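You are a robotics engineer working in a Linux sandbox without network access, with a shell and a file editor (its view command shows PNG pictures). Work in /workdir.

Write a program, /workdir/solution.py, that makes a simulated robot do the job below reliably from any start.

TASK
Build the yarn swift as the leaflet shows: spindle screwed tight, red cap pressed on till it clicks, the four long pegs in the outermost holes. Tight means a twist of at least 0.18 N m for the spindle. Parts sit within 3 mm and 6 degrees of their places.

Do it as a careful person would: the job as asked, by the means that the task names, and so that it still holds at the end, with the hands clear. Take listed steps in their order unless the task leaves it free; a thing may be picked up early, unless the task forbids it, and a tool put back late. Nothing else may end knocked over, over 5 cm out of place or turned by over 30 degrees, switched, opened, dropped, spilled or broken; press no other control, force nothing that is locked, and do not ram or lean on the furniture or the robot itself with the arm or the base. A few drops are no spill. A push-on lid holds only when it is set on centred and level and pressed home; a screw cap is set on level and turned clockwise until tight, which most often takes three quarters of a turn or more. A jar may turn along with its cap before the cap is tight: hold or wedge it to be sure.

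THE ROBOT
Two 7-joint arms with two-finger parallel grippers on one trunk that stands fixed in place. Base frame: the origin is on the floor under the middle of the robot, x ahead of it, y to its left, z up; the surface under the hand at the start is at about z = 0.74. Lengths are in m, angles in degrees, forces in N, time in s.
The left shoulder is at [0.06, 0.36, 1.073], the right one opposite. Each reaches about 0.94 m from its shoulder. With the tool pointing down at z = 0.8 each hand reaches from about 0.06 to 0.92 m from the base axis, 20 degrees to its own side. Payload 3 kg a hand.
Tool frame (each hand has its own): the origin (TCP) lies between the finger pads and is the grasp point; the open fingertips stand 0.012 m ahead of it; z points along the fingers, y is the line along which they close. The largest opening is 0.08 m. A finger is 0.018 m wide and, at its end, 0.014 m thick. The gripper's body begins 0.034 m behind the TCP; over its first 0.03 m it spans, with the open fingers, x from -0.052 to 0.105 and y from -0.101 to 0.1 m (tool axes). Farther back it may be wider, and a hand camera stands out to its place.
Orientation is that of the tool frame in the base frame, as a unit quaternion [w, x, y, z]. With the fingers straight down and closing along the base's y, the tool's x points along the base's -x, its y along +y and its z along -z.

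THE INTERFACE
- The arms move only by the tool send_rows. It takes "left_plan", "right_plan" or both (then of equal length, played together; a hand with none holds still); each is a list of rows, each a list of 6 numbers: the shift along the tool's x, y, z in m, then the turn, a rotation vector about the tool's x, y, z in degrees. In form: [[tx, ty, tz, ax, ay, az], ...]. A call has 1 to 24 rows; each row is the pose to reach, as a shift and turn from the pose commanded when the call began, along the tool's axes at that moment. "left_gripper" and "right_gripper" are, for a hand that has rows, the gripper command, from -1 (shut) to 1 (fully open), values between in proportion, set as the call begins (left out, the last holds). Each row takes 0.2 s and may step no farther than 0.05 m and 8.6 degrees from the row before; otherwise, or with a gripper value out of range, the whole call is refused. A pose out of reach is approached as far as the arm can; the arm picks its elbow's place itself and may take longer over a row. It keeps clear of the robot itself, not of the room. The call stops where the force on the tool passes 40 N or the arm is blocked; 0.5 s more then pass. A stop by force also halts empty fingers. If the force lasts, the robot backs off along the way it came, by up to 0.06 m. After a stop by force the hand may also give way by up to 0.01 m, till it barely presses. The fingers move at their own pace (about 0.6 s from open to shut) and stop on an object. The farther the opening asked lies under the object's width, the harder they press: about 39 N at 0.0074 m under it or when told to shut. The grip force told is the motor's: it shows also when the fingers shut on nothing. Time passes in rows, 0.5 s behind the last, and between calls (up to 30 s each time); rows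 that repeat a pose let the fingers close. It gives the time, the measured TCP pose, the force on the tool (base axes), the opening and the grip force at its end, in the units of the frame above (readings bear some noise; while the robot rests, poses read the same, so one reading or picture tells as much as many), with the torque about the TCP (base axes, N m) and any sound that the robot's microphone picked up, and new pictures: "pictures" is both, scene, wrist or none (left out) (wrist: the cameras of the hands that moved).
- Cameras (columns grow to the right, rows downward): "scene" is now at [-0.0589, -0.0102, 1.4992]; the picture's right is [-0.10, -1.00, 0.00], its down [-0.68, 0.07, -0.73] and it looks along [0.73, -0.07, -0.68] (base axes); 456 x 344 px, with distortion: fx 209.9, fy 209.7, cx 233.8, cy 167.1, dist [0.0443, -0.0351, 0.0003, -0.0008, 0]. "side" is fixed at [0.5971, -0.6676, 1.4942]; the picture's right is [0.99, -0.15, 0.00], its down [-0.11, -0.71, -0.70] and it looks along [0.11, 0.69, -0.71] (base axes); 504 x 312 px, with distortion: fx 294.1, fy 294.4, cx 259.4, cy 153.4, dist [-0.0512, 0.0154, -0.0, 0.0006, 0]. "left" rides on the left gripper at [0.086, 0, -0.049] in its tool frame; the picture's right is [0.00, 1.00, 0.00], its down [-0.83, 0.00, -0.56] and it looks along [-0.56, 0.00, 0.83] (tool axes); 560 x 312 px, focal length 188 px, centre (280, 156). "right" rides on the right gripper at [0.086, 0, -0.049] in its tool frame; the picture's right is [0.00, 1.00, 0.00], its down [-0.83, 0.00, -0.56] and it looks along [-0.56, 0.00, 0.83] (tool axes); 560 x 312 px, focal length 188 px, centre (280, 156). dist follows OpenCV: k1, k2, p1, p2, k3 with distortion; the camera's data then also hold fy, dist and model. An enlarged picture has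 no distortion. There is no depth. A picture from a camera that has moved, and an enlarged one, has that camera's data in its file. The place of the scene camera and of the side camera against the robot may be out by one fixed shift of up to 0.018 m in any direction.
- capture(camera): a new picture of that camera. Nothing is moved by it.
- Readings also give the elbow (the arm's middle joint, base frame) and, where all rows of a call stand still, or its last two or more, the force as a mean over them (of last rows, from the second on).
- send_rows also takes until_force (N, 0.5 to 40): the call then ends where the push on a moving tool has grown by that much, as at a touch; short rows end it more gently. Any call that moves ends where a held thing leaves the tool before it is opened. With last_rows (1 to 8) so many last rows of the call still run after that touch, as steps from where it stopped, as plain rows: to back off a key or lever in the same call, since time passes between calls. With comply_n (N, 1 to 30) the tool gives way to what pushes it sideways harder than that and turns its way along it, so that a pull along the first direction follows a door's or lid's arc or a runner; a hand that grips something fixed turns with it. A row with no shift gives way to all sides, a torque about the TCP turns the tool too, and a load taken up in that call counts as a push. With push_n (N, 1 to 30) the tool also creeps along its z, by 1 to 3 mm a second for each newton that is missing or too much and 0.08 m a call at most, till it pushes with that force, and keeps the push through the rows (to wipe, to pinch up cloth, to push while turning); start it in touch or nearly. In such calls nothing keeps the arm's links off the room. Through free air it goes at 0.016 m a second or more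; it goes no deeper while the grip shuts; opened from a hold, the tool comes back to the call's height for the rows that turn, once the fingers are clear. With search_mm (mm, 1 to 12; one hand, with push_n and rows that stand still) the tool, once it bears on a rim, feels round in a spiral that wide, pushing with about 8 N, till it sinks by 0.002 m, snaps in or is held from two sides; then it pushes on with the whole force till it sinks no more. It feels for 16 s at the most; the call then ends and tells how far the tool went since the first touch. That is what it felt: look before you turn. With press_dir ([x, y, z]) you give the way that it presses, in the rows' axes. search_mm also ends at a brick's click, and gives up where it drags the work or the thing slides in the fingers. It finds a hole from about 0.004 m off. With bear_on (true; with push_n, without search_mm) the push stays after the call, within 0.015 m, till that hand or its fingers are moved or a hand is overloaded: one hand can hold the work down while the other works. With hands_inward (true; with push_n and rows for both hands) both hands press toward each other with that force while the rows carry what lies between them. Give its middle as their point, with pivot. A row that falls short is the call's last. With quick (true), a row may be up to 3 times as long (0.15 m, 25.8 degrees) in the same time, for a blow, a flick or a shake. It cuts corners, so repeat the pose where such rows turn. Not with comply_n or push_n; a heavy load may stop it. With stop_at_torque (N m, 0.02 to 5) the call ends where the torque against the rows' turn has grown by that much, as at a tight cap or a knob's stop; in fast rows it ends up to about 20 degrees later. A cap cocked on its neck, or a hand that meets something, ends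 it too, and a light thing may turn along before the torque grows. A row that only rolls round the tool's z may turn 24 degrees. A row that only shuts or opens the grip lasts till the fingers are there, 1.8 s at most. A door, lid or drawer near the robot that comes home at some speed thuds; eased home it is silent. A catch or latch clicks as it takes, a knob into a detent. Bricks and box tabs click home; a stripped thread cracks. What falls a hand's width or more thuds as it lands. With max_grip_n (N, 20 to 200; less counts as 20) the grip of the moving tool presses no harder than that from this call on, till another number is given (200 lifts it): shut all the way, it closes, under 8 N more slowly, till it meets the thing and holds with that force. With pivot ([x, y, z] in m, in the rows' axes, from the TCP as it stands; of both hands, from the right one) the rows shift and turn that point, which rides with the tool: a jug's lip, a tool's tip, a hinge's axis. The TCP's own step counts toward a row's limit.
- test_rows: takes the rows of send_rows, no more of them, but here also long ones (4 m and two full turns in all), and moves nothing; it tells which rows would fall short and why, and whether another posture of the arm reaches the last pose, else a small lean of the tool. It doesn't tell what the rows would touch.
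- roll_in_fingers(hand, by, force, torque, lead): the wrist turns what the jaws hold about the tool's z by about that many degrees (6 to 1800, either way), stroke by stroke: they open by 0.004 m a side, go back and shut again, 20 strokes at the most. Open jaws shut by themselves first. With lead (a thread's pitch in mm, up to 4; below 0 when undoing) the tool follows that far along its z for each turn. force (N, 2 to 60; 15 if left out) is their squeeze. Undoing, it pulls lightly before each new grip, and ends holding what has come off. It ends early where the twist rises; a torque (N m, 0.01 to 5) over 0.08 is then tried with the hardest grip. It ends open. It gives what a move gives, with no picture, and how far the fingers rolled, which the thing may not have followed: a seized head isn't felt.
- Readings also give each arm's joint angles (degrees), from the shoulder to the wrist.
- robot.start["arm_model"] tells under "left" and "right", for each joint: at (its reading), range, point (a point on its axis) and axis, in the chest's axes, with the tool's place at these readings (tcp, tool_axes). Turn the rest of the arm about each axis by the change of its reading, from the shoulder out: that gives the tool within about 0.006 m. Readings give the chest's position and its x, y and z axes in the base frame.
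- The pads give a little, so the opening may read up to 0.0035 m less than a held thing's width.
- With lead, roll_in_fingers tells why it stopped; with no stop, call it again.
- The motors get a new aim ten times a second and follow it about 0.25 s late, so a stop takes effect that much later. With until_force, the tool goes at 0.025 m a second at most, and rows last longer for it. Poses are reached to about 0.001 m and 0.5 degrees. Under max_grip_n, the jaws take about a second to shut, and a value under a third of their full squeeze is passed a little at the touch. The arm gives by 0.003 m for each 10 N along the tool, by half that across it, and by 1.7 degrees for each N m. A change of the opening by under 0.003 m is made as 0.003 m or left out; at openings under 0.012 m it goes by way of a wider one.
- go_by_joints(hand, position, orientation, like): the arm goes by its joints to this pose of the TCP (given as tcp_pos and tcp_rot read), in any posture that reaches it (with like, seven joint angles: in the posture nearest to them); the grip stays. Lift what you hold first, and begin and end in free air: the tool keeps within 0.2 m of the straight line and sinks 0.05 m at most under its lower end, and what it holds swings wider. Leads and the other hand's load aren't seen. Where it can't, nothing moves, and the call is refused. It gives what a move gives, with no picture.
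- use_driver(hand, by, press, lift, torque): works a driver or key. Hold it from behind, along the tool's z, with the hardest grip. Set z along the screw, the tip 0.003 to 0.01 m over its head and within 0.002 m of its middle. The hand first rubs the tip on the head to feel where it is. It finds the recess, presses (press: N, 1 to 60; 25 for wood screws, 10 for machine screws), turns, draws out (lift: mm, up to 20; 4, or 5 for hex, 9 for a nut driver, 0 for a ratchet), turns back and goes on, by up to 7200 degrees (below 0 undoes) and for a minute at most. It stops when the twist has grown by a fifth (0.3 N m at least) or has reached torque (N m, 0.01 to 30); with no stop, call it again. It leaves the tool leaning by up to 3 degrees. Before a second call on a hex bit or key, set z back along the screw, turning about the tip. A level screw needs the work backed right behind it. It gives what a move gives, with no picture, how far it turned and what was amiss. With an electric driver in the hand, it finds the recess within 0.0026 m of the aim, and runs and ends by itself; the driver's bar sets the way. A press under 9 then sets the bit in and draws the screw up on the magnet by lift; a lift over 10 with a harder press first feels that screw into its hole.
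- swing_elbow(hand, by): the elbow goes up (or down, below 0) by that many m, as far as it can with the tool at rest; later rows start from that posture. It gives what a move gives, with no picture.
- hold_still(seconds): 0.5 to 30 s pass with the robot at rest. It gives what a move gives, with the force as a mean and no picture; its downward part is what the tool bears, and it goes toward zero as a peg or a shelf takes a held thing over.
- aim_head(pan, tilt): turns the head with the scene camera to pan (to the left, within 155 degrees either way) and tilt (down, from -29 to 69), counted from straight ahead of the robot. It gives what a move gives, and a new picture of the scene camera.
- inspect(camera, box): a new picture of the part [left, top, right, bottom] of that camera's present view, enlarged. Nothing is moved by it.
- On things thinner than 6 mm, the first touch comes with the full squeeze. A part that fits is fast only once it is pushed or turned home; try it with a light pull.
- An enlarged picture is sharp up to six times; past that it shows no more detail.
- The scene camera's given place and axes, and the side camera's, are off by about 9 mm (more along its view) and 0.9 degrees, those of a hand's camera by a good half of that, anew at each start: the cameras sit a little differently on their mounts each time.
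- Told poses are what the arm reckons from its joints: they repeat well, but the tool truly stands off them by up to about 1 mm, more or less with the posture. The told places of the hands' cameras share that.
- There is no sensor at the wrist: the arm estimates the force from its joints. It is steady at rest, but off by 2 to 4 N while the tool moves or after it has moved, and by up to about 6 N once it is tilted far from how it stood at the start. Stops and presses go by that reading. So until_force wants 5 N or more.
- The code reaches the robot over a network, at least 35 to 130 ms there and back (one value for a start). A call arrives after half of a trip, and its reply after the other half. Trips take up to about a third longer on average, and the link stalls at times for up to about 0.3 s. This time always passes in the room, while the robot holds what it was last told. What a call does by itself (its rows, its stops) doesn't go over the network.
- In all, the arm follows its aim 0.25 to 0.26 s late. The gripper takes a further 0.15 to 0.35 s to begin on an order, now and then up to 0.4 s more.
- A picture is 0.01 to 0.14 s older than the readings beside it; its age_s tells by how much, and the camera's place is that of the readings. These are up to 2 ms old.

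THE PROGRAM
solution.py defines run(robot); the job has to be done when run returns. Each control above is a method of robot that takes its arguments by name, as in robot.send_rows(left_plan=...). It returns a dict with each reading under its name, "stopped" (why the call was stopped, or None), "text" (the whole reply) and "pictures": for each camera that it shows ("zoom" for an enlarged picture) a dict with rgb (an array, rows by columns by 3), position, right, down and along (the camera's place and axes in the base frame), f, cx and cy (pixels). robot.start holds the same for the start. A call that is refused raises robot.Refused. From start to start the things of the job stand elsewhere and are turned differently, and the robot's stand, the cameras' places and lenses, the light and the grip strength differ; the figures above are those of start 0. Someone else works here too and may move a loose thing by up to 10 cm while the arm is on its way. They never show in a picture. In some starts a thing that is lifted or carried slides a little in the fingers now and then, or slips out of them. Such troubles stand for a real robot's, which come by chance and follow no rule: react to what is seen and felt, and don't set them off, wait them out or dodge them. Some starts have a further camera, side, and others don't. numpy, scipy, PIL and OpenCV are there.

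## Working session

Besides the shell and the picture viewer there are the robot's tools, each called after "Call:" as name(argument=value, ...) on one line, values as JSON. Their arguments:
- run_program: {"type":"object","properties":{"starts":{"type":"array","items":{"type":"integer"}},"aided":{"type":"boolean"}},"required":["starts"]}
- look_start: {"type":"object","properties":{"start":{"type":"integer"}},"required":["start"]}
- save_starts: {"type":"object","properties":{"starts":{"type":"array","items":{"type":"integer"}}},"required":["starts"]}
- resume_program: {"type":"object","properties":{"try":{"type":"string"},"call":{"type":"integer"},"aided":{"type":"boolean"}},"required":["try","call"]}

Start 0 reads:
time: 0.0
left_tcp_pos: [0.5848, 0.1501, 0.9951]
left_tcp_rot: [0.0, 0.0, 1.0, 0.0]
left_wrist_force: [0.0, 0.0, 0.0]
left_ft_torque: [0.0, 0.0, 0.0]
left_opening: 0.0799
left_gripper_force: 0.1
left_joint angles: [17.9, 7.8, 4.0, 120.5, -0.7, 51.8, 22.3]
left_elbow: [0.1771, 0.3159, 1.375]
right_tcp_pos: [0.5198, -0.3113, 1.0435]
right_tcp_rot: [0.0, 0.0, 1.0, 0.0]
right_wrist_force: [0.0, 0.0, 0.0]
right_ft_torque: [0.0, 0.0, 0.0]
right_opening: 0.0799
right_gripper_force: 0.2
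right_joint angles: [1.1, -12.7, 4.8, 137.1, 1.3, 55.6, 5.0]
right_elbow: [0.07, -0.3528, 1.399]
chest position: [-0.0001, -0.0002, 1.073]
chest axes: [[1.0, 0.0, 0.0], [0.0, 1.0, 0.0], [0.0, 0.0, 1.0]]
head pan, tilt: [-5.5, 42.8]
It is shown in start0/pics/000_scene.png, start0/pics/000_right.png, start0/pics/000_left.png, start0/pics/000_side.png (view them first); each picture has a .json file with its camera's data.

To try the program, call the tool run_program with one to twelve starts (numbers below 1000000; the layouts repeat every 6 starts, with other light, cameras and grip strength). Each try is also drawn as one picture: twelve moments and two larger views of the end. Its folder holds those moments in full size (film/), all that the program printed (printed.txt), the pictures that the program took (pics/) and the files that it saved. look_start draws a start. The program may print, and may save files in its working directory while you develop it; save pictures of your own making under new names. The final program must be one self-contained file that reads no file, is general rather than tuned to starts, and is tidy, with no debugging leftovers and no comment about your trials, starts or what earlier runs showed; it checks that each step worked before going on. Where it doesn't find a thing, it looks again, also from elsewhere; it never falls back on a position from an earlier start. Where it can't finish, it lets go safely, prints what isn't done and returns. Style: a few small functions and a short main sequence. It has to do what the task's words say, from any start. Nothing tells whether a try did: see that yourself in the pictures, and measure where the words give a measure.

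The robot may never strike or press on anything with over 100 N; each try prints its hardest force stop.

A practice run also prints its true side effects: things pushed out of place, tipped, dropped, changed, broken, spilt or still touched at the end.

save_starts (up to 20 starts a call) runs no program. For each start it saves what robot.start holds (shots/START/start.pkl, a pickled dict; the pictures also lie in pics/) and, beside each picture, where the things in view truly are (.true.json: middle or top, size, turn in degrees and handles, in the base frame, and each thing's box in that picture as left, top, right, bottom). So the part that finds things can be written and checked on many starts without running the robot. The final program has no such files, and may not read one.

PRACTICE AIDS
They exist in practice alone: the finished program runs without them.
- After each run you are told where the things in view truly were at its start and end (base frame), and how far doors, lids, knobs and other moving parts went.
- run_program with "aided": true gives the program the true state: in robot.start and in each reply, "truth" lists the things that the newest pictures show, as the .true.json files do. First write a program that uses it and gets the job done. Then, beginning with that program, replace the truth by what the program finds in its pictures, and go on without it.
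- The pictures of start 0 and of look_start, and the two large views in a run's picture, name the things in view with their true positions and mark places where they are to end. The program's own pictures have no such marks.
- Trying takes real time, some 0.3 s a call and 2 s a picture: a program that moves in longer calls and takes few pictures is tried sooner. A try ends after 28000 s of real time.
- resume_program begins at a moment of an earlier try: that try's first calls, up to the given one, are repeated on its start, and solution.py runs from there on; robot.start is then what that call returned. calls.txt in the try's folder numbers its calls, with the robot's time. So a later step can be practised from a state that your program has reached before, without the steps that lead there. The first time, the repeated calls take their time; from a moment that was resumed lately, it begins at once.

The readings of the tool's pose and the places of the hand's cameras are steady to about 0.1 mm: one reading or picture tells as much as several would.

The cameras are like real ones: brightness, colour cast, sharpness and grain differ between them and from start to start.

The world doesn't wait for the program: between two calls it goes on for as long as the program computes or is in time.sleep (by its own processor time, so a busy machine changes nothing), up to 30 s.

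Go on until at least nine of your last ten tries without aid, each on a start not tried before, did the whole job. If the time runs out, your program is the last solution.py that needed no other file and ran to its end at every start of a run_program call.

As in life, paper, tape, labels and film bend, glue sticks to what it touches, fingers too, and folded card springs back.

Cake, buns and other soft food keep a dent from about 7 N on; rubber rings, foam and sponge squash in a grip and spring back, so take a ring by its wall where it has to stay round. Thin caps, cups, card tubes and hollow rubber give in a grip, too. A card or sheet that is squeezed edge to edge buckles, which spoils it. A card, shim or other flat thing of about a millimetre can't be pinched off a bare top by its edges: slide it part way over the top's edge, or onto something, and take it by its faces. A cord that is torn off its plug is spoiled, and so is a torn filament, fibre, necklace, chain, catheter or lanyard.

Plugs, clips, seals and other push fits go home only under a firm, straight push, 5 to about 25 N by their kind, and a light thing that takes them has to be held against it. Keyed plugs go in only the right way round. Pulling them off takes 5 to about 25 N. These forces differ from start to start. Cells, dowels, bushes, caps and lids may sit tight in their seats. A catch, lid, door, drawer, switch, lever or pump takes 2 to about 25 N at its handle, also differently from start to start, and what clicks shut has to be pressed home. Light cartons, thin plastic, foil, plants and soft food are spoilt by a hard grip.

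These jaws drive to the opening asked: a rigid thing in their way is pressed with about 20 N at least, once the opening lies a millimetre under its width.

```bash
cd /workdir; ls -laR . | head -50; cat start0/pics/*.json; nproc; free -g; python3 -c "import cv2, scipy, numpy; print(cv2.__version__, scipy.__version__, numpy.__version__)"
```

```text
.:
total 16
drwxr-xr-x  4 agent agent 4096 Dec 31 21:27 .
drwxr-xr-x 22 root  root  4096 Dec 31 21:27 ..
drwxr-xr-x  2 agent agent 4096 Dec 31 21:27 pics
drwxr-xr-x  3 agent agent 4096 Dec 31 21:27 start0

./pics:
total 8
drwxr-xr-x 2 agent agent 4096 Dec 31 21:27 .
drwxr-xr-x 4 agent agent 4096 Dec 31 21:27 ..

./start0:
total 12
drwxr-xr-x 3 agent agent 4096 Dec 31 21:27 .
drwxr-xr-x 4 agent agent 4096 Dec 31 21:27 ..
drwxr-xr-x 2 agent agent 4096 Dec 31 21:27 pics

./start0/pics:
total 952
drwxr-xr-x 2 agent agent   4096 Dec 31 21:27 .
drwxr-xr-x 3 agent agent   4096 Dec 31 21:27 ..
-rw-r--r-- 1 agent agent    195 Jan  1  1970 000_left.json
-rw-r--r-- 1 agent agent 246276 Jan  1  1970 000_left.png
-rw-r--r-- 1 agent agent    197 Jan  1  1970 000_right.json
-rw-r--r-- 1 agent agent 255239 Jan  1  1970 000_right.png
-rw-r--r-- 1 agent agent    280 Jan  1  1970 000_scene.json
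-rw-r--r-- 1 agent agent 206257 Jan  1  1970 000_scene.png
-rw-r--r-- 1 agent agent    274 Jan  1  1970 000_side.json
-rw-r--r-- 1 agent agent 230580 Jan  1  1970 000_side.png
{"position": [0.4988, 0.151, 1.0433], "right": [-0.0003, 1.0, 0.0018], "down": [0.8272, -0.0008, 0.5618], "along": [0.5618, 0.0017, -0.8273], "f": 187.9, "cx": 280.0, "cy": 156.0, "age_s": 0.096}{"position": [0.4343, -0.3115, 1.0928], "right": [-0.0003, 1.0, 0.0022], "down": [0.8272, -0.0009, 0.5618], "along": [0.5618, 0.0019, -0.8272], "f": 187.9, "cx": 280.0, "cy": 156.0, "age_s": 0.114}{"position": [-0.0589, -0.0102, 1.4992], "right": [-0.0961, -0.9954, 0.0], "down": [-0.6763, 0.0653, -0.7337], "along": [0.7303, -0.0705, -0.6795], "f": 209.9, "cx": 233.8, "cy": 167.1, "fy": 209.7, "dist": [0.0443, -0.0351, 0.0003, -0.0008, 0], "model": "radial", "age_s": 0.089}{"position": [0.5971, -0.6676, 1.4942], "right": [0.9885, -0.1511, 0.0], "down": [-0.108, -0.7064, -0.6995], "along": [0.1057, 0.6915, -0.7146], "f": 294.1, "cx": 259.4, "cy": 153.4, "fy": 294.4, "dist": [-0.0512, 0.0154, -0.0, 0.0006, 0], "model": "radial", "age_s": 0.102}2
               total        used        free      shared  buff/cache   available
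Mem:               3           0           3           0           0           3
Swap:              0           0           0
4.12.0 1.16.1 2.3.5
```

View /workdir/start0/pics/000_scene.png

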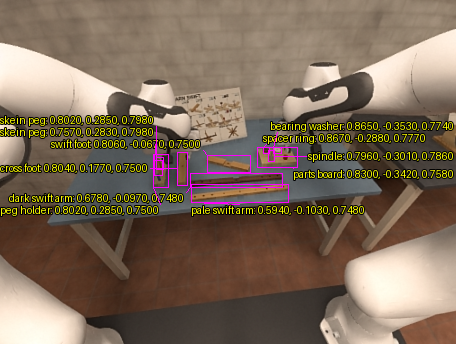

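View /workdir/start0/pics/000_right.png

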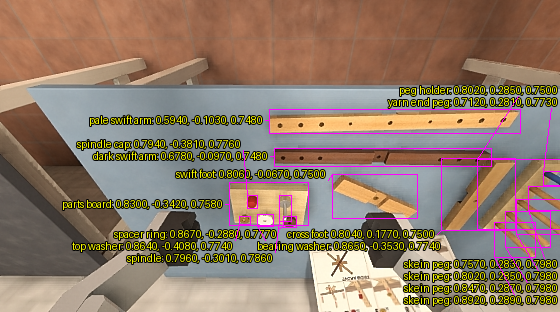

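View /workdir/start0/pics/000_left.png

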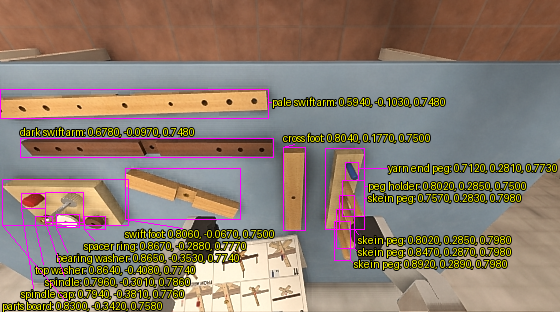

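View /workdir/start0/pics/000_side.png

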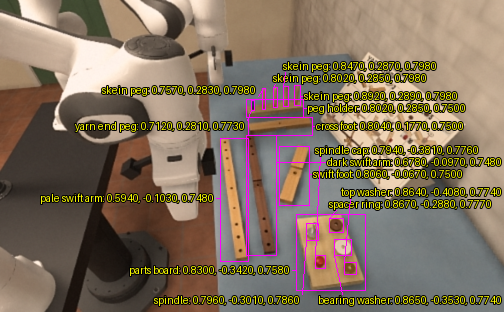

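Call:
save_starts(starts=[0,1,2,3,4,5,6,7,8,9,10,11,12,13,14,15,16,17,18,19])

```text
shots/0: start.pkl, pics/000_scene.true.json, pics/000_right.true.json, pics/000_left.true.json, pics/000_side.true.json
shots/1: start.pkl, pics/000_scene.true.json, pics/000_right.true.json, pics/000_left.true.json, pics/000_side.true.json
shots/2: start.pkl, pics/000_scene.true.json, pics/000_right.true.json, pics/000_left.true.json, pics/000_side.true.json
shots/3: start.pkl, pics/000_scene.true.json, pics/000_right.true.json, pics/000_left.true.json, pics/000_side.true.json
shots/4: start.pkl, pics/000_scene.true.json, pics/000_right.true.json, pics/000_left.true.json, pics/000_side.true.json
shots/5: start.pkl, pics/000_scene.true.json, pics/000_right.true.json, pics/000_left.true.json, pics/000_side.true.json
shots/6: start.pkl, pics/000_scene.true.json, pics/000_right.true.json, pics/000_left.true.json, pics/000_side.true.json
shots/7: start.pkl, pics/000_scene.true.json, pics/000_right.true.json, pics/000_left.true.json, pics/000_side.true.json
shots/8: start.pkl, pics/000_scene.true.json, pics/000_right.true.json, pics/000_left.true.json, pics/000_side.true.json
shots/9: start.pkl, pics/000_scene.true.json, pics/000_right.true.json, pics/000_left.true.json, pics/000_side.true.json
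shots/10: start.pkl, pics/000_scene.true.json, pics/000_right.true.json, pics/000_left.true.json, pics/000_side.true.json
shots/11: start.pkl, pics/000_scene.true.json, pics/000_right.true.json, pics/000_left.true.json, pics/000_side.true.json
shots/12: start.pkl, pics/000_scene.true.json, pics/000_right.true.json, pics/000_left.true.json, pics/000_side.true.json
shots/13: start.pkl, pics/000_scene.true.json, pics/000_right.true.json, pics/000_left.true.json, pics/000_side.true.json
shots/14: start.pkl, pics/000_scene.true.json, pics/000_right.true.json, pics/000_left.true.json, pics/000_side.true.json
shots/15: start.pkl, pics/000_scene.true.json, pics/000_right.true.json, pics/000_left.true.json, pics/000_side.true.json
shots/16: start.pkl, pics/000_scene.true.json, pics/000_right.true.json, pics/000_left.true.json, pics/000_side.true.json
shots/17: start.pkl, pics/000_scene.true.json, pics/000_right.true.json, pics/000_left.true.json, pics/000_side.true.json
shots/18: start.pkl, pics/000_scene.true.json, pics/000_right.true.json, pics/000_left.true.json, pics/000_side.true.json
shots/19: start.pkl, pics/000_scene.true.json, pics/000_right.true.json, pics/000_left.true.json, pics/000_side.true.json
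```

```bash
cd /workdir; ls shots shots/0 shots/0/pics; for f in shots/0/pics/*.true.json; do echo $f; cat $f; echo; done; python3 -c "
import pickle
s=pickle.load(open('shots/0/start.pkl','rb'))
for k,v in s.items():
    if k!='pictures': print(k,':',v)
for k,v in s['pictures'].items(): print(k,{a:(b if a!='rgb' else b.shape) for a,b in v.items()})
"
```

```text
shots:
0
1
10
11
12
13
14
15
16
17
18
19
2
3
4
5
6
7
8
9

shots/0:
pics
start.pkl

shots/0/pics:
000_left.json
000_left.png
000_left.true.json
000_right.json
000_right.png
000_right.true.json
000_scene.json
000_scene.png
000_scene.true.json
000_side.json
000_side.png
000_side.true.json
shots/0/pics/000_left.true.json
{"time_s": 0.0, "things": [{"name": "swift foot", "centre": [0.806, -0.067, 0.75], "size": [0.24, 0.04, 0.02], "yaw": -117.0, "tilt": 0, "foot_top_z": [0.74, 0.76], "box": [125, 168, 240, 219]}, {"name": "cross foot", "centre": [0.804, 0.177, 0.75], "size": [0.24, 0.04, 0.02], "yaw": 2.0, "tilt": 0, "foot_top_z": [0.74, 0.76], "box": [283, 147, 305, 230]}, {"name": "spacer ring", "centre": [0.867, -0.288, 0.777], "size": [0.036, 0.036, 0.01], "yaw": -92.0, "tilt": 0, "foot_top_z": [0.772, 0.782], "box": [84, 216, 105, 229]}, {"name": "bearing washer", "centre": [0.865, -0.353, 0.774], "size": [0.042, 0.042, 0.005], "yaw": -92.0, "tilt": 0, "foot_top_z": [0.772, 0.777], "box": [56, 214, 79, 227]}, {"name": "top washer", "centre": [0.864, -0.408, 0.774], "size": [0.028, 0.028, 0.005], "yaw": -92.0, "tilt": 0, "foot_top_z": [0.772, 0.777], "box": [35, 216, 52, 225]}, {"name": "dark swift arm", "centre": [0.678, -0.097, 0.748], "size": [0.46, 0.03, 0.016], "yaw": -90.0, "tilt": 0, "foot_top_z": [0.74, 0.756], "box": [20, 138, 273, 157]}, {"name": "pale swift arm", "centre": [0.594, -0.103, 0.748], "size":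 [0.46, 0.03, 0.016], "yaw": -88.0, "tilt": 0, "foot_top_z": [0.74, 0.756], "box": [0, 89, 268, 118]}, {"name": "skein peg", "centre": [0.757, 0.283, 0.798], "size": [0.014, 0.014, 0.104], "yaw": -87.0, "tilt": 0, "foot_top_z": [0.746, 0.85], "box": [342, 180, 364, 216]}, {"name": "skein peg", "centre": [0.802, 0.285, 0.798], "size": [0.014, 0.014, 0.104], "yaw": -87.0, "tilt": 0, "foot_top_z": [0.746, 0.85], "box": [339, 195, 354, 229]}, {"name": "skein peg", "centre": [0.847, 0.287, 0.798], "size": [0.014, 0.014, 0.104], "yaw": -87.0, "tilt": 0, "foot_top_z": [0.746, 0.85], "box": [336, 209, 354, 248]}, {"name": "skein peg", "centre": [0.892, 0.289, 0.798], "size": [0.014, 0.014, 0.104], "yaw": -87.0, "tilt": 0, "foot_top_z": [0.746, 0.85], "box": [334, 221, 350, 260]}, {"name": "yarn end peg", "centre": [0.712, 0.281, 0.773], "size": [0.013, 0.013, 0.054], "yaw": -87.0, "tilt": 0, "foot_top_z": [0.746, 0.8], "box": [345, 162, 358, 180]}, {"name": "spindle", "centre": [0.796, -0.301, 0.786], "size": [0.03, 0.03, 0.08], "yaw": -92.0, "tilt": 0, "foot_top_z": [0.746, 0.825], "box": [45, 192, 83, 222]}, {"name": "spindle cap", "centre": [0.794, -0.381, 0.776], "size": [0.026, 0.026, 0.024], "yaw": -92.0, "tilt": 0, "foot_top_z": [0.764, 0.788], "box": [21, 193, 45, 208]}, {"name": "peg holder", "centre": [0.802, 0.285, 0.75], "size": [0.05, 0.23, 0.02], "yaw": -87.0, "tilt": 0, "foot_top_z": [0.74, 0.76], "box": [325, 148, 364, 229]}, {"name": "parts board", "centre": [0.83, -0.342, 0.758], "size": [0.19, 0.13, 0.036], "yaw": -92.0, "tilt": 0, "foot_top_z": [0.74, 0.776], "box": [2, 179, 128, 225]}]}
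shots/0/pics/000_right.true.json
{"time_s": 0.0, "things": [{"name": "swift foot", "centre": [0.806, -0.067, 0.75], "size": [0.24, 0.04, 0.02], "yaw": -117.0, "tilt": 0, "foot_top_z": [0.74, 0.76], "box": [332, 174, 417, 218]}, {"name": "cross foot", "centre": [0.804, 0.177, 0.75], "size": [0.24, 0.04, 0.02], "yaw": 2.0, "tilt": 0, "foot_top_z": [0.74, 0.76], "box": [441, 158, 515, 230]}, {"name": "spacer ring", "centre": [0.867, -0.288, 0.777], "size": [0.036, 0.036, 0.01], "yaw": -92.0, "tilt": 0, "foot_top_z": [0.772, 0.782], "box": [283, 216, 296, 227]}, {"name": "bearing washer", "centre": [0.865, -0.353, 0.774], "size": [0.042, 0.042, 0.005], "yaw": -92.0, "tilt": 0, "foot_top_z": [0.772, 0.777], "box": [257, 214, 273, 226]}, {"name": "top washer", "centre": [0.864, -0.408, 0.774], "size": [0.028, 0.028, 0.005], "yaw": -92.0, "tilt": 0, "foot_top_z": [0.772, 0.777], "box": [239, 216, 250, 224]}, {"name": "dark swift arm", "centre": [0.678, -0.097, 0.748], "size": [0.46, 0.03, 0.016], "yaw": -90.0, "tilt": 0, "foot_top_z": [0.74, 0.756], "box": [274, 148, 491, 166]}, {"name": "pale swift arm", "centre": [0.594, -0.103, 0.748], "size": [0.46, 0.03, 0.016], "yaw": -88.0, "tilt": 0, "foot_top_z": [0.74, 0.756], "box": [269, 109, 520, 133]}, {"name": "skein peg", "centre": [0.757, 0.283, 0.798], "size": [0.014, 0.014, 0.104], "yaw": -87.0, "tilt": 0, "foot_top_z": [0.746, 0.85], "box": [528, 186, 560, 210]}, {"name": "skein peg", "centre": [0.802, 0.285, 0.798], "size": [0.014, 0.014, 0.104], "yaw": -87.0, "tilt": 0, "foot_top_z": [0.746, 0.85], "box": [516, 199, 560, 234]}, {"name": "skein peg", "centre": [0.847, 0.287, 0.798], "size": [0.014, 0.014, 0.104], "yaw": -87.0, "tilt": 0, "foot_top_z": [0.746, 0.85], "box": [505, 211, 550, 247]}, {"name": "skein peg", "centre":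 [0.892, 0.289, 0.798], "size": [0.014, 0.014, 0.104], "yaw": -87.0, "tilt": 0, "foot_top_z": [0.746, 0.85], "box": [494, 222, 535, 257]}, {"name": "yarn end peg", "centre": [0.712, 0.281, 0.773], "size": [0.013, 0.013, 0.054], "yaw": -87.0, "tilt": 0, "foot_top_z": [0.746, 0.8], "box": [543, 171, 560, 185]}, {"name": "spindle", "centre": [0.796, -0.301, 0.786], "size": [0.03, 0.03, 0.08], "yaw": -92.0, "tilt": 0, "foot_top_z": [0.746, 0.825], "box": [279, 195, 291, 221]}, {"name": "spindle cap", "centre": [0.794, -0.381, 0.776], "size": [0.026, 0.026, 0.024], "yaw": -92.0, "tilt": 0, "foot_top_z": [0.764, 0.788], "box": [247, 195, 257, 208]}, {"name": "peg holder", "centre": [0.802, 0.285, 0.75], "size": [0.05, 0.23, 0.02], "yaw": -87.0, "tilt": 0, "foot_top_z": [0.74, 0.76], "box": [477, 159, 560, 229]}, {"name": "parts board", "centre": [0.83, -0.342, 0.758], "size": [0.19, 0.13, 0.036], "yaw": -92.0, "tilt": 0, "foot_top_z": [0.74, 0.776], "box": [229, 182, 308, 225]}]}
shots/0/pics/000_scene.true.json
{"time_s": 0.0, "things": [{"name": "swift foot", "centre": [0.806, -0.067, 0.75], "size": [0.24, 0.04, 0.02], "yaw": -117.0, "tilt": 0, "foot_top_z": [0.74, 0.76], "box": [207, 155, 250, 172]}, {"name": "cross foot", "centre": [0.804, 0.177, 0.75], "size": [0.24, 0.04, 0.02], "yaw": 2.0, "tilt": 0, "foot_top_z": [0.74, 0.76], "box": [177, 152, 187, 185]}, {"name": "spacer ring", "centre": [0.867, -0.288, 0.777], "size": [0.036, 0.036, 0.01], "yaw": -92.0, "tilt": 0, "foot_top_z": [0.772, 0.782], "box": [263, 147, 269, 153]}, {"name": "bearing washer", "centre": [0.865, -0.353, 0.774], "size": [0.042, 0.042, 0.005], "yaw": -92.0, "tilt": 0, "foot_top_z": [0.772, 0.777], "box": [273, 147, 281, 153]}, {"name": "top washer", "centre": [0.864, -0.408, 0.774], "size": [0.028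, 0.028, 0.005], "yaw": -92.0, "tilt": 0, "foot_top_z": [0.772, 0.777]}, {"name": "dark swift arm", "centre": [0.678, -0.097, 0.748], "size": [0.46, 0.03, 0.016], "yaw": -90.0, "tilt": 0, "foot_top_z": [0.74, 0.756], "box": [190, 173, 282, 187]}, {"name": "pale swift arm", "centre": [0.594, -0.103, 0.748], "size": [0.46, 0.03, 0.016], "yaw": -88.0, "tilt": 0, "foot_top_z": [0.74, 0.756], "box": [191, 184, 288, 202]}, {"name": "skein peg", "centre": [0.757, 0.283, 0.798], "size": [0.014, 0.014, 0.104], "yaw": -87.0, "tilt": 0, "foot_top_z": [0.746, 0.85], "box": [154, 160, 162, 175]}, {"name": "skein peg", "centre": [0.802, 0.285, 0.798], "size": [0.014, 0.014, 0.104], "yaw": -87.0, "tilt": 0, "foot_top_z": [0.746, 0.85], "box": [156, 157, 163, 169]}, {"name": "skein peg", "centre": [0.847, 0.287, 0.798], "size": [0.014, 0.014, 0.104], "yaw": -87.0, "tilt": 0, "foot_top_z": [0.746, 0.85]}, {"name": "skein peg", "centre": [0.892, 0.289, 0.798], "size": [0.014, 0.014, 0.104], "yaw": -87.0, "tilt": 0, "foot_top_z": [0.746, 0.85]}, {"name": "yarn end peg", "centre": [0.712, 0.281, 0.773], "size": [0.013, 0.013, 0.054], "yaw": -87.0, "tilt": 0, "foot_top_z": [0.746, 0.8]}, {"name": "spindle", "centre": [0.796, -0.301, 0.786], "size": [0.03, 0.03, 0.08], "yaw": -92.0, "tilt": 0, "foot_top_z": [0.746, 0.825], "box": [268, 150, 274, 161]}, {"name": "spindle cap", "centre": [0.794, -0.381, 0.776], "size": [0.026, 0.026, 0.024], "yaw": -92.0, "tilt": 0, "foot_top_z": [0.764, 0.788]}, {"name": "peg holder", "centre": [0.802, 0.285, 0.75], "size": [0.05, 0.23, 0.02], "yaw": -87.0, "tilt": 0, "foot_top_z": [0.74, 0.76], "box": [153, 154, 168, 187]}, {"name": "parts board", "centre": [0.83, -0.342, 0.758], "size": [0.19, 0.13, 0.036], "yaw": -92.0, "tilt": 0, "foot_top_z": [0.74, 0.776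], "box": [257, 147, 297, 167]}]}
shots/0/pics/000_side.true.json
{"time_s": 0.0, "things": [{"name": "swift foot", "centre": [0.806, -0.067, 0.75], "size": [0.24, 0.04, 0.02], "yaw": -117.0, "tilt": 0, "foot_top_z": [0.74, 0.76], "box": [279, 146, 309, 205]}, {"name": "cross foot", "centre": [0.804, 0.177, 0.75], "size": [0.24, 0.04, 0.02], "yaw": 2.0, "tilt": 0, "foot_top_z": [0.74, 0.76], "box": [248, 117, 312, 135]}, {"name": "spacer ring", "centre": [0.867, -0.288, 0.777], "size": [0.036, 0.036, 0.01], "yaw": -92.0, "tilt": 0, "foot_top_z": [0.772, 0.782], "box": [329, 218, 343, 232]}, {"name": "bearing washer", "centre": [0.865, -0.353, 0.774], "size": [0.042, 0.042, 0.005], "yaw": -92.0, "tilt": 0, "foot_top_z": [0.772, 0.777], "box": [334, 239, 351, 255]}, {"name": "top washer", "centre": [0.864, -0.408, 0.774], "size": [0.028, 0.028, 0.005], "yaw": -92.0, "tilt": 0, "foot_top_z": [0.772, 0.777], "box": [344, 262, 356, 274]}, {"name": "dark swift arm", "centre": [0.678, -0.097, 0.748], "size": [0.46, 0.03, 0.016], "yaw": -90.0, "tilt": 0, "foot_top_z": [0.74, 0.756], "box": [246, 135, 276, 255]}, {"name": "pale swift arm", "centre": [0.594, -0.103, 0.748], "size": [0.46, 0.03, 0.016], "yaw": -88.0, "tilt": 0, "foot_top_z": [0.74, 0.756], "box": [220, 138, 248, 261]}, {"name": "skein peg", "centre": [0.757, 0.283, 0.798], "size": [0.014, 0.014, 0.104], "yaw": -87.0, "tilt": 0, "foot_top_z": [0.746, 0.85], "box": [262, 88, 265, 109]}, {"name": "skein peg", "centre": [0.802, 0.285, 0.798], "size": [0.014, 0.014, 0.104], "yaw": -87.0, "tilt": 0, "foot_top_z": [0.746, 0.85], "box": [273, 87, 277, 107]}, {"name": "skein peg", "centre": [0.847, 0.287, 0.798], "size": [0.014, 0.014, 0.104], "yaw": -87.0, "tilt": 0, "foot_top_z": [0.746, 0.85], "box": [283, 86, 288, 106]},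 {"name": "skein peg", "centre": [0.892, 0.289, 0.798], "size": [0.014, 0.014, 0.104], "yaw": -87.0, "tilt": 0, "foot_top_z": [0.746, 0.85], "box": [294, 85, 300, 105]}, {"name": "yarn end peg", "centre": [0.712, 0.281, 0.773], "size": [0.013, 0.013, 0.054], "yaw": -87.0, "tilt": 0, "foot_top_z": [0.746, 0.8], "box": [251, 100, 254, 110]}, {"name": "spindle", "centre": [0.796, -0.301, 0.786], "size": [0.03, 0.03, 0.08], "yaw": -92.0, "tilt": 0, "foot_top_z": [0.746, 0.825], "box": [306, 223, 318, 240]}, {"name": "spindle cap", "centre": [0.794, -0.381, 0.776], "size": [0.026, 0.026, 0.024], "yaw": -92.0, "tilt": 0, "foot_top_z": [0.764, 0.788], "box": [315, 255, 325, 268]}, {"name": "peg holder", "centre": [0.802, 0.285, 0.75], "size": [0.05, 0.23, 0.02], "yaw": -87.0, "tilt": 0, "foot_top_z": [0.74, 0.76], "box": [246, 99, 303, 117]}, {"name": "parts board", "centre": [0.83, -0.342, 0.758], "size": [0.19, 0.13, 0.036], "yaw": -92.0, "tilt": 0, "foot_top_z": [0.74, 0.776], "box": [296, 214, 365, 290]}]}
stopped : None
text : time: 0.0
left_tcp_pos: [0.5848, 0.1501, 0.9951]
left_tcp_rot: [0.0, 0.0, 1.0, 0.0]
left_wrist_force: [0.0, 0.0, 0.0]
left_ft_torque: [0.0, 0.0, 0.0]
left_opening: 0.0799
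left_gripper_force: 0.1
left_joint angles: [17.9, 7.8, 4.0, 120.5, -0.7, 51.8, 22.3]
left_elbow: [0.1771, 0.3159, 1.375]
right_tcp_pos: [0.5198, -0.3113, 1.0435]
right_tcp_rot: [0.0, 0.0, 1.0, 0.0]
right_wrist_force: [0.0, 0.0, 0.0]
right_ft_torque: [0.0, 0.0, 0.0]
right_opening: 0.0799
right_gripper_force: 0.2
right_joint angles: [1.1, -12.7, 4.8, 137.1, 1.3, 55.6, 5.0]
right_elbow: [0.07, -0.3528, 1.399]
chest position: [-0.0001, -0.0002, 1.073]
chest axes: [[1.0, 0.0, 0.0], [0.0, 1.0, 0.0], [0.0, 0.0, 1.0]]
head pan, tilt: [-5.5, 42.8]
time : 0.0
left_tcp_pos : [0.5848, 0.1501, 0.9951]
left_tcp_rot : [0.0, 0.0, 1.0, 0.0]
left_wrist_force : [0.0, 0.0, 0.0]
left_ft_torque : [0.0, 0.0, 0.0]
left_opening : 0.0799
left_gripper_force : 0.1
left_joint angles : [17.9, 7.8, 4.0, 120.5, -0.7, 51.8, 22.3]
left_elbow : [0.1771, 0.3159, 1.375]
right_tcp_pos : [0.5198, -0.3113, 1.0435]
right_tcp_rot : [0.0, 0.0, 1.0, 0.0]
right_wrist_force : [0.0, 0.0, 0.0]
right_ft_torque : [0.0, 0.0, 0.0]
right_opening : 0.0799
right_gripper_force : 0.2
right_joint angles : [1.1, -12.7, 4.8, 137.1, 1.3, 55.6, 5.0]
right_elbow : [0.07, -0.3528, 1.399]
chest position : [-0.0001, -0.0002, 1.073]
chest axes : [[1.0, 0.0, 0.0], [0.0, 1.0, 0.0], [0.0, 0.0, 1.0]]
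head pan, tilt : [-5.5, 42.8]
arm_model : {'left': {'at': [17.87, 7.79, 4.01, 120.46, -0.69, 51.78, 22.3], 'range': [[-164.0, 164.0], [-99.0, 99.0], [-164.0, 164.0], [6.0, 174.0], [-164.0, 164.0], [-33.0, 179.0], [-209.0, 119.0]], 'point': [[0.06, 0.36, 0.0], [0.06, 0.36, 0.0], [0.1008, 0.3469, 0.3131], [0.1766, 0.3163, 0.3019], [0.5034, 0.1836, 0.1292], [0.5034, 0.1836, 0.1292], [0.5848, 0.1502, 0.0221]], 'axis': [[0.0, 0.0, -1.0], [0.3069, 0.9518, 0.0], [-0.129, 0.0416, -0.9908], [0.3721, 0.9282, -0.0095], [-0.727, 0.2978, 0.6187], [0.379, 0.9254, 0.0], [0.0, 0.0, 1.0]], 'slides': [False, False, False, False, False, False, False], 'tcp': [0.5848, 0.1502, -0.0779], 'tool_axes': [[-1.0, -0.0005, 0.0], [-0.0005, 1.0, 0.0], [0.0, 0.0, -1.0]]}, 'right': {'at': [1.11, -12.73, 4.79, 137.08, 1.3, 55.62, 5.04], 'range': [[-164.0, 164.0], [-99.0, 99.0], [-164.0, 164.0], [6.0, 174.0], [-164.0, 164.0], [-33.0, 179.0], [-209.0, 119.0]], 'point': [[0.06, -0.36, 0.0], [0.06, -0.36, 0.0], [-0.0096, -0.3613, 0.3082], [0.0704, -0.3529, 0.3263], [0.4323, -0.319, 0.1775], [0.4323, -0.319, 0.1775], [0.5199, -0.3112, 0.0705]], 'axis': [[0.0, 0.0, 1.0], [-0.0194, 0.9998, 0.0], [-0.2203, -0.0043, 0.9754], [-0.1007, 0.9947, -0.0184], [0.822, 0.0728, -0.5648], [-0.088, 0.9961, 0.0003], [-0.0002, 0.0003, -1.0]], 'slides': [False, False, False, False, False, False, False], 'tcp': [0.5199, -0.3112, -0.0295], 'tool_axes': [[-1.0, -0.0001, 0.0002], [-0.0001, 1.0, 0.0003], [-0.0002, 0.0003, -1.0]]}}
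scene {'position': array([-0.0589, -0.0102,  1.4992]), 'right': array([-0.0961, -0.9954,  0.    ]), 'down': array([-0.6763,  0.0653, -0.7337]), 'along': array([ 0.7303, -0.0705, -0.6795]), 'f': 209.9, 'cx': 233.8, 'cy': 167.1, 'fy': 209.7, 'dist': array([ 0.0443, -0.0351,  0.0003, -0.0008,  0.    ]), 'model': 'radial', 'age_s': 0.089, 'rgb': (344, 456, 3)}
right {'position': array([ 0.4343, -0.3115,  1.0928]), 'right': array([-3.0e-04,  1.0e+00,  2.2e-03]), 'down': array([ 0.8272, -0.0009,  0.5618]), 'along': array([ 0.5618,  0.0019, -0.8272]), 'f': 187.9, 'cx': 280.0, 'cy': 156.0, 'age_s': 0.114, 'rgb': (312, 560, 3)}
left {'position': array([0.4988, 0.151 , 1.0433]), 'right': array([-3.0e-04,  1.0e+00,  1.8e-03]), 'down': array([ 8.272e-01, -8.000e-04,  5.618e-01]), 'along': array([ 0.5618,  0.0017, -0.8273]), 'f': 187.9, 'cx': 280.0, 'cy': 156.0, 'age_s': 0.096, 'rgb': (312, 560, 3)}
side {'position': array([ 0.5971, -0.6676,  1.4942]), 'right': array([ 0.9885, -0.1511,  0.    ]), 'down': array([-0.108 , -0.7064, -0.6995]), 'along': array([ 0.1057,  0.6915, -0.7146]), 'f': 294.1, 'cx': 259.4, 'cy': 153.4, 'fy': 294.4, 'dist': array([-0.0512,  0.0154, -0.    ,  0.0006,  0.    ]), 'model': 'radial', 'age_s': 0.102, 'rgb': (312, 504, 3)}
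```

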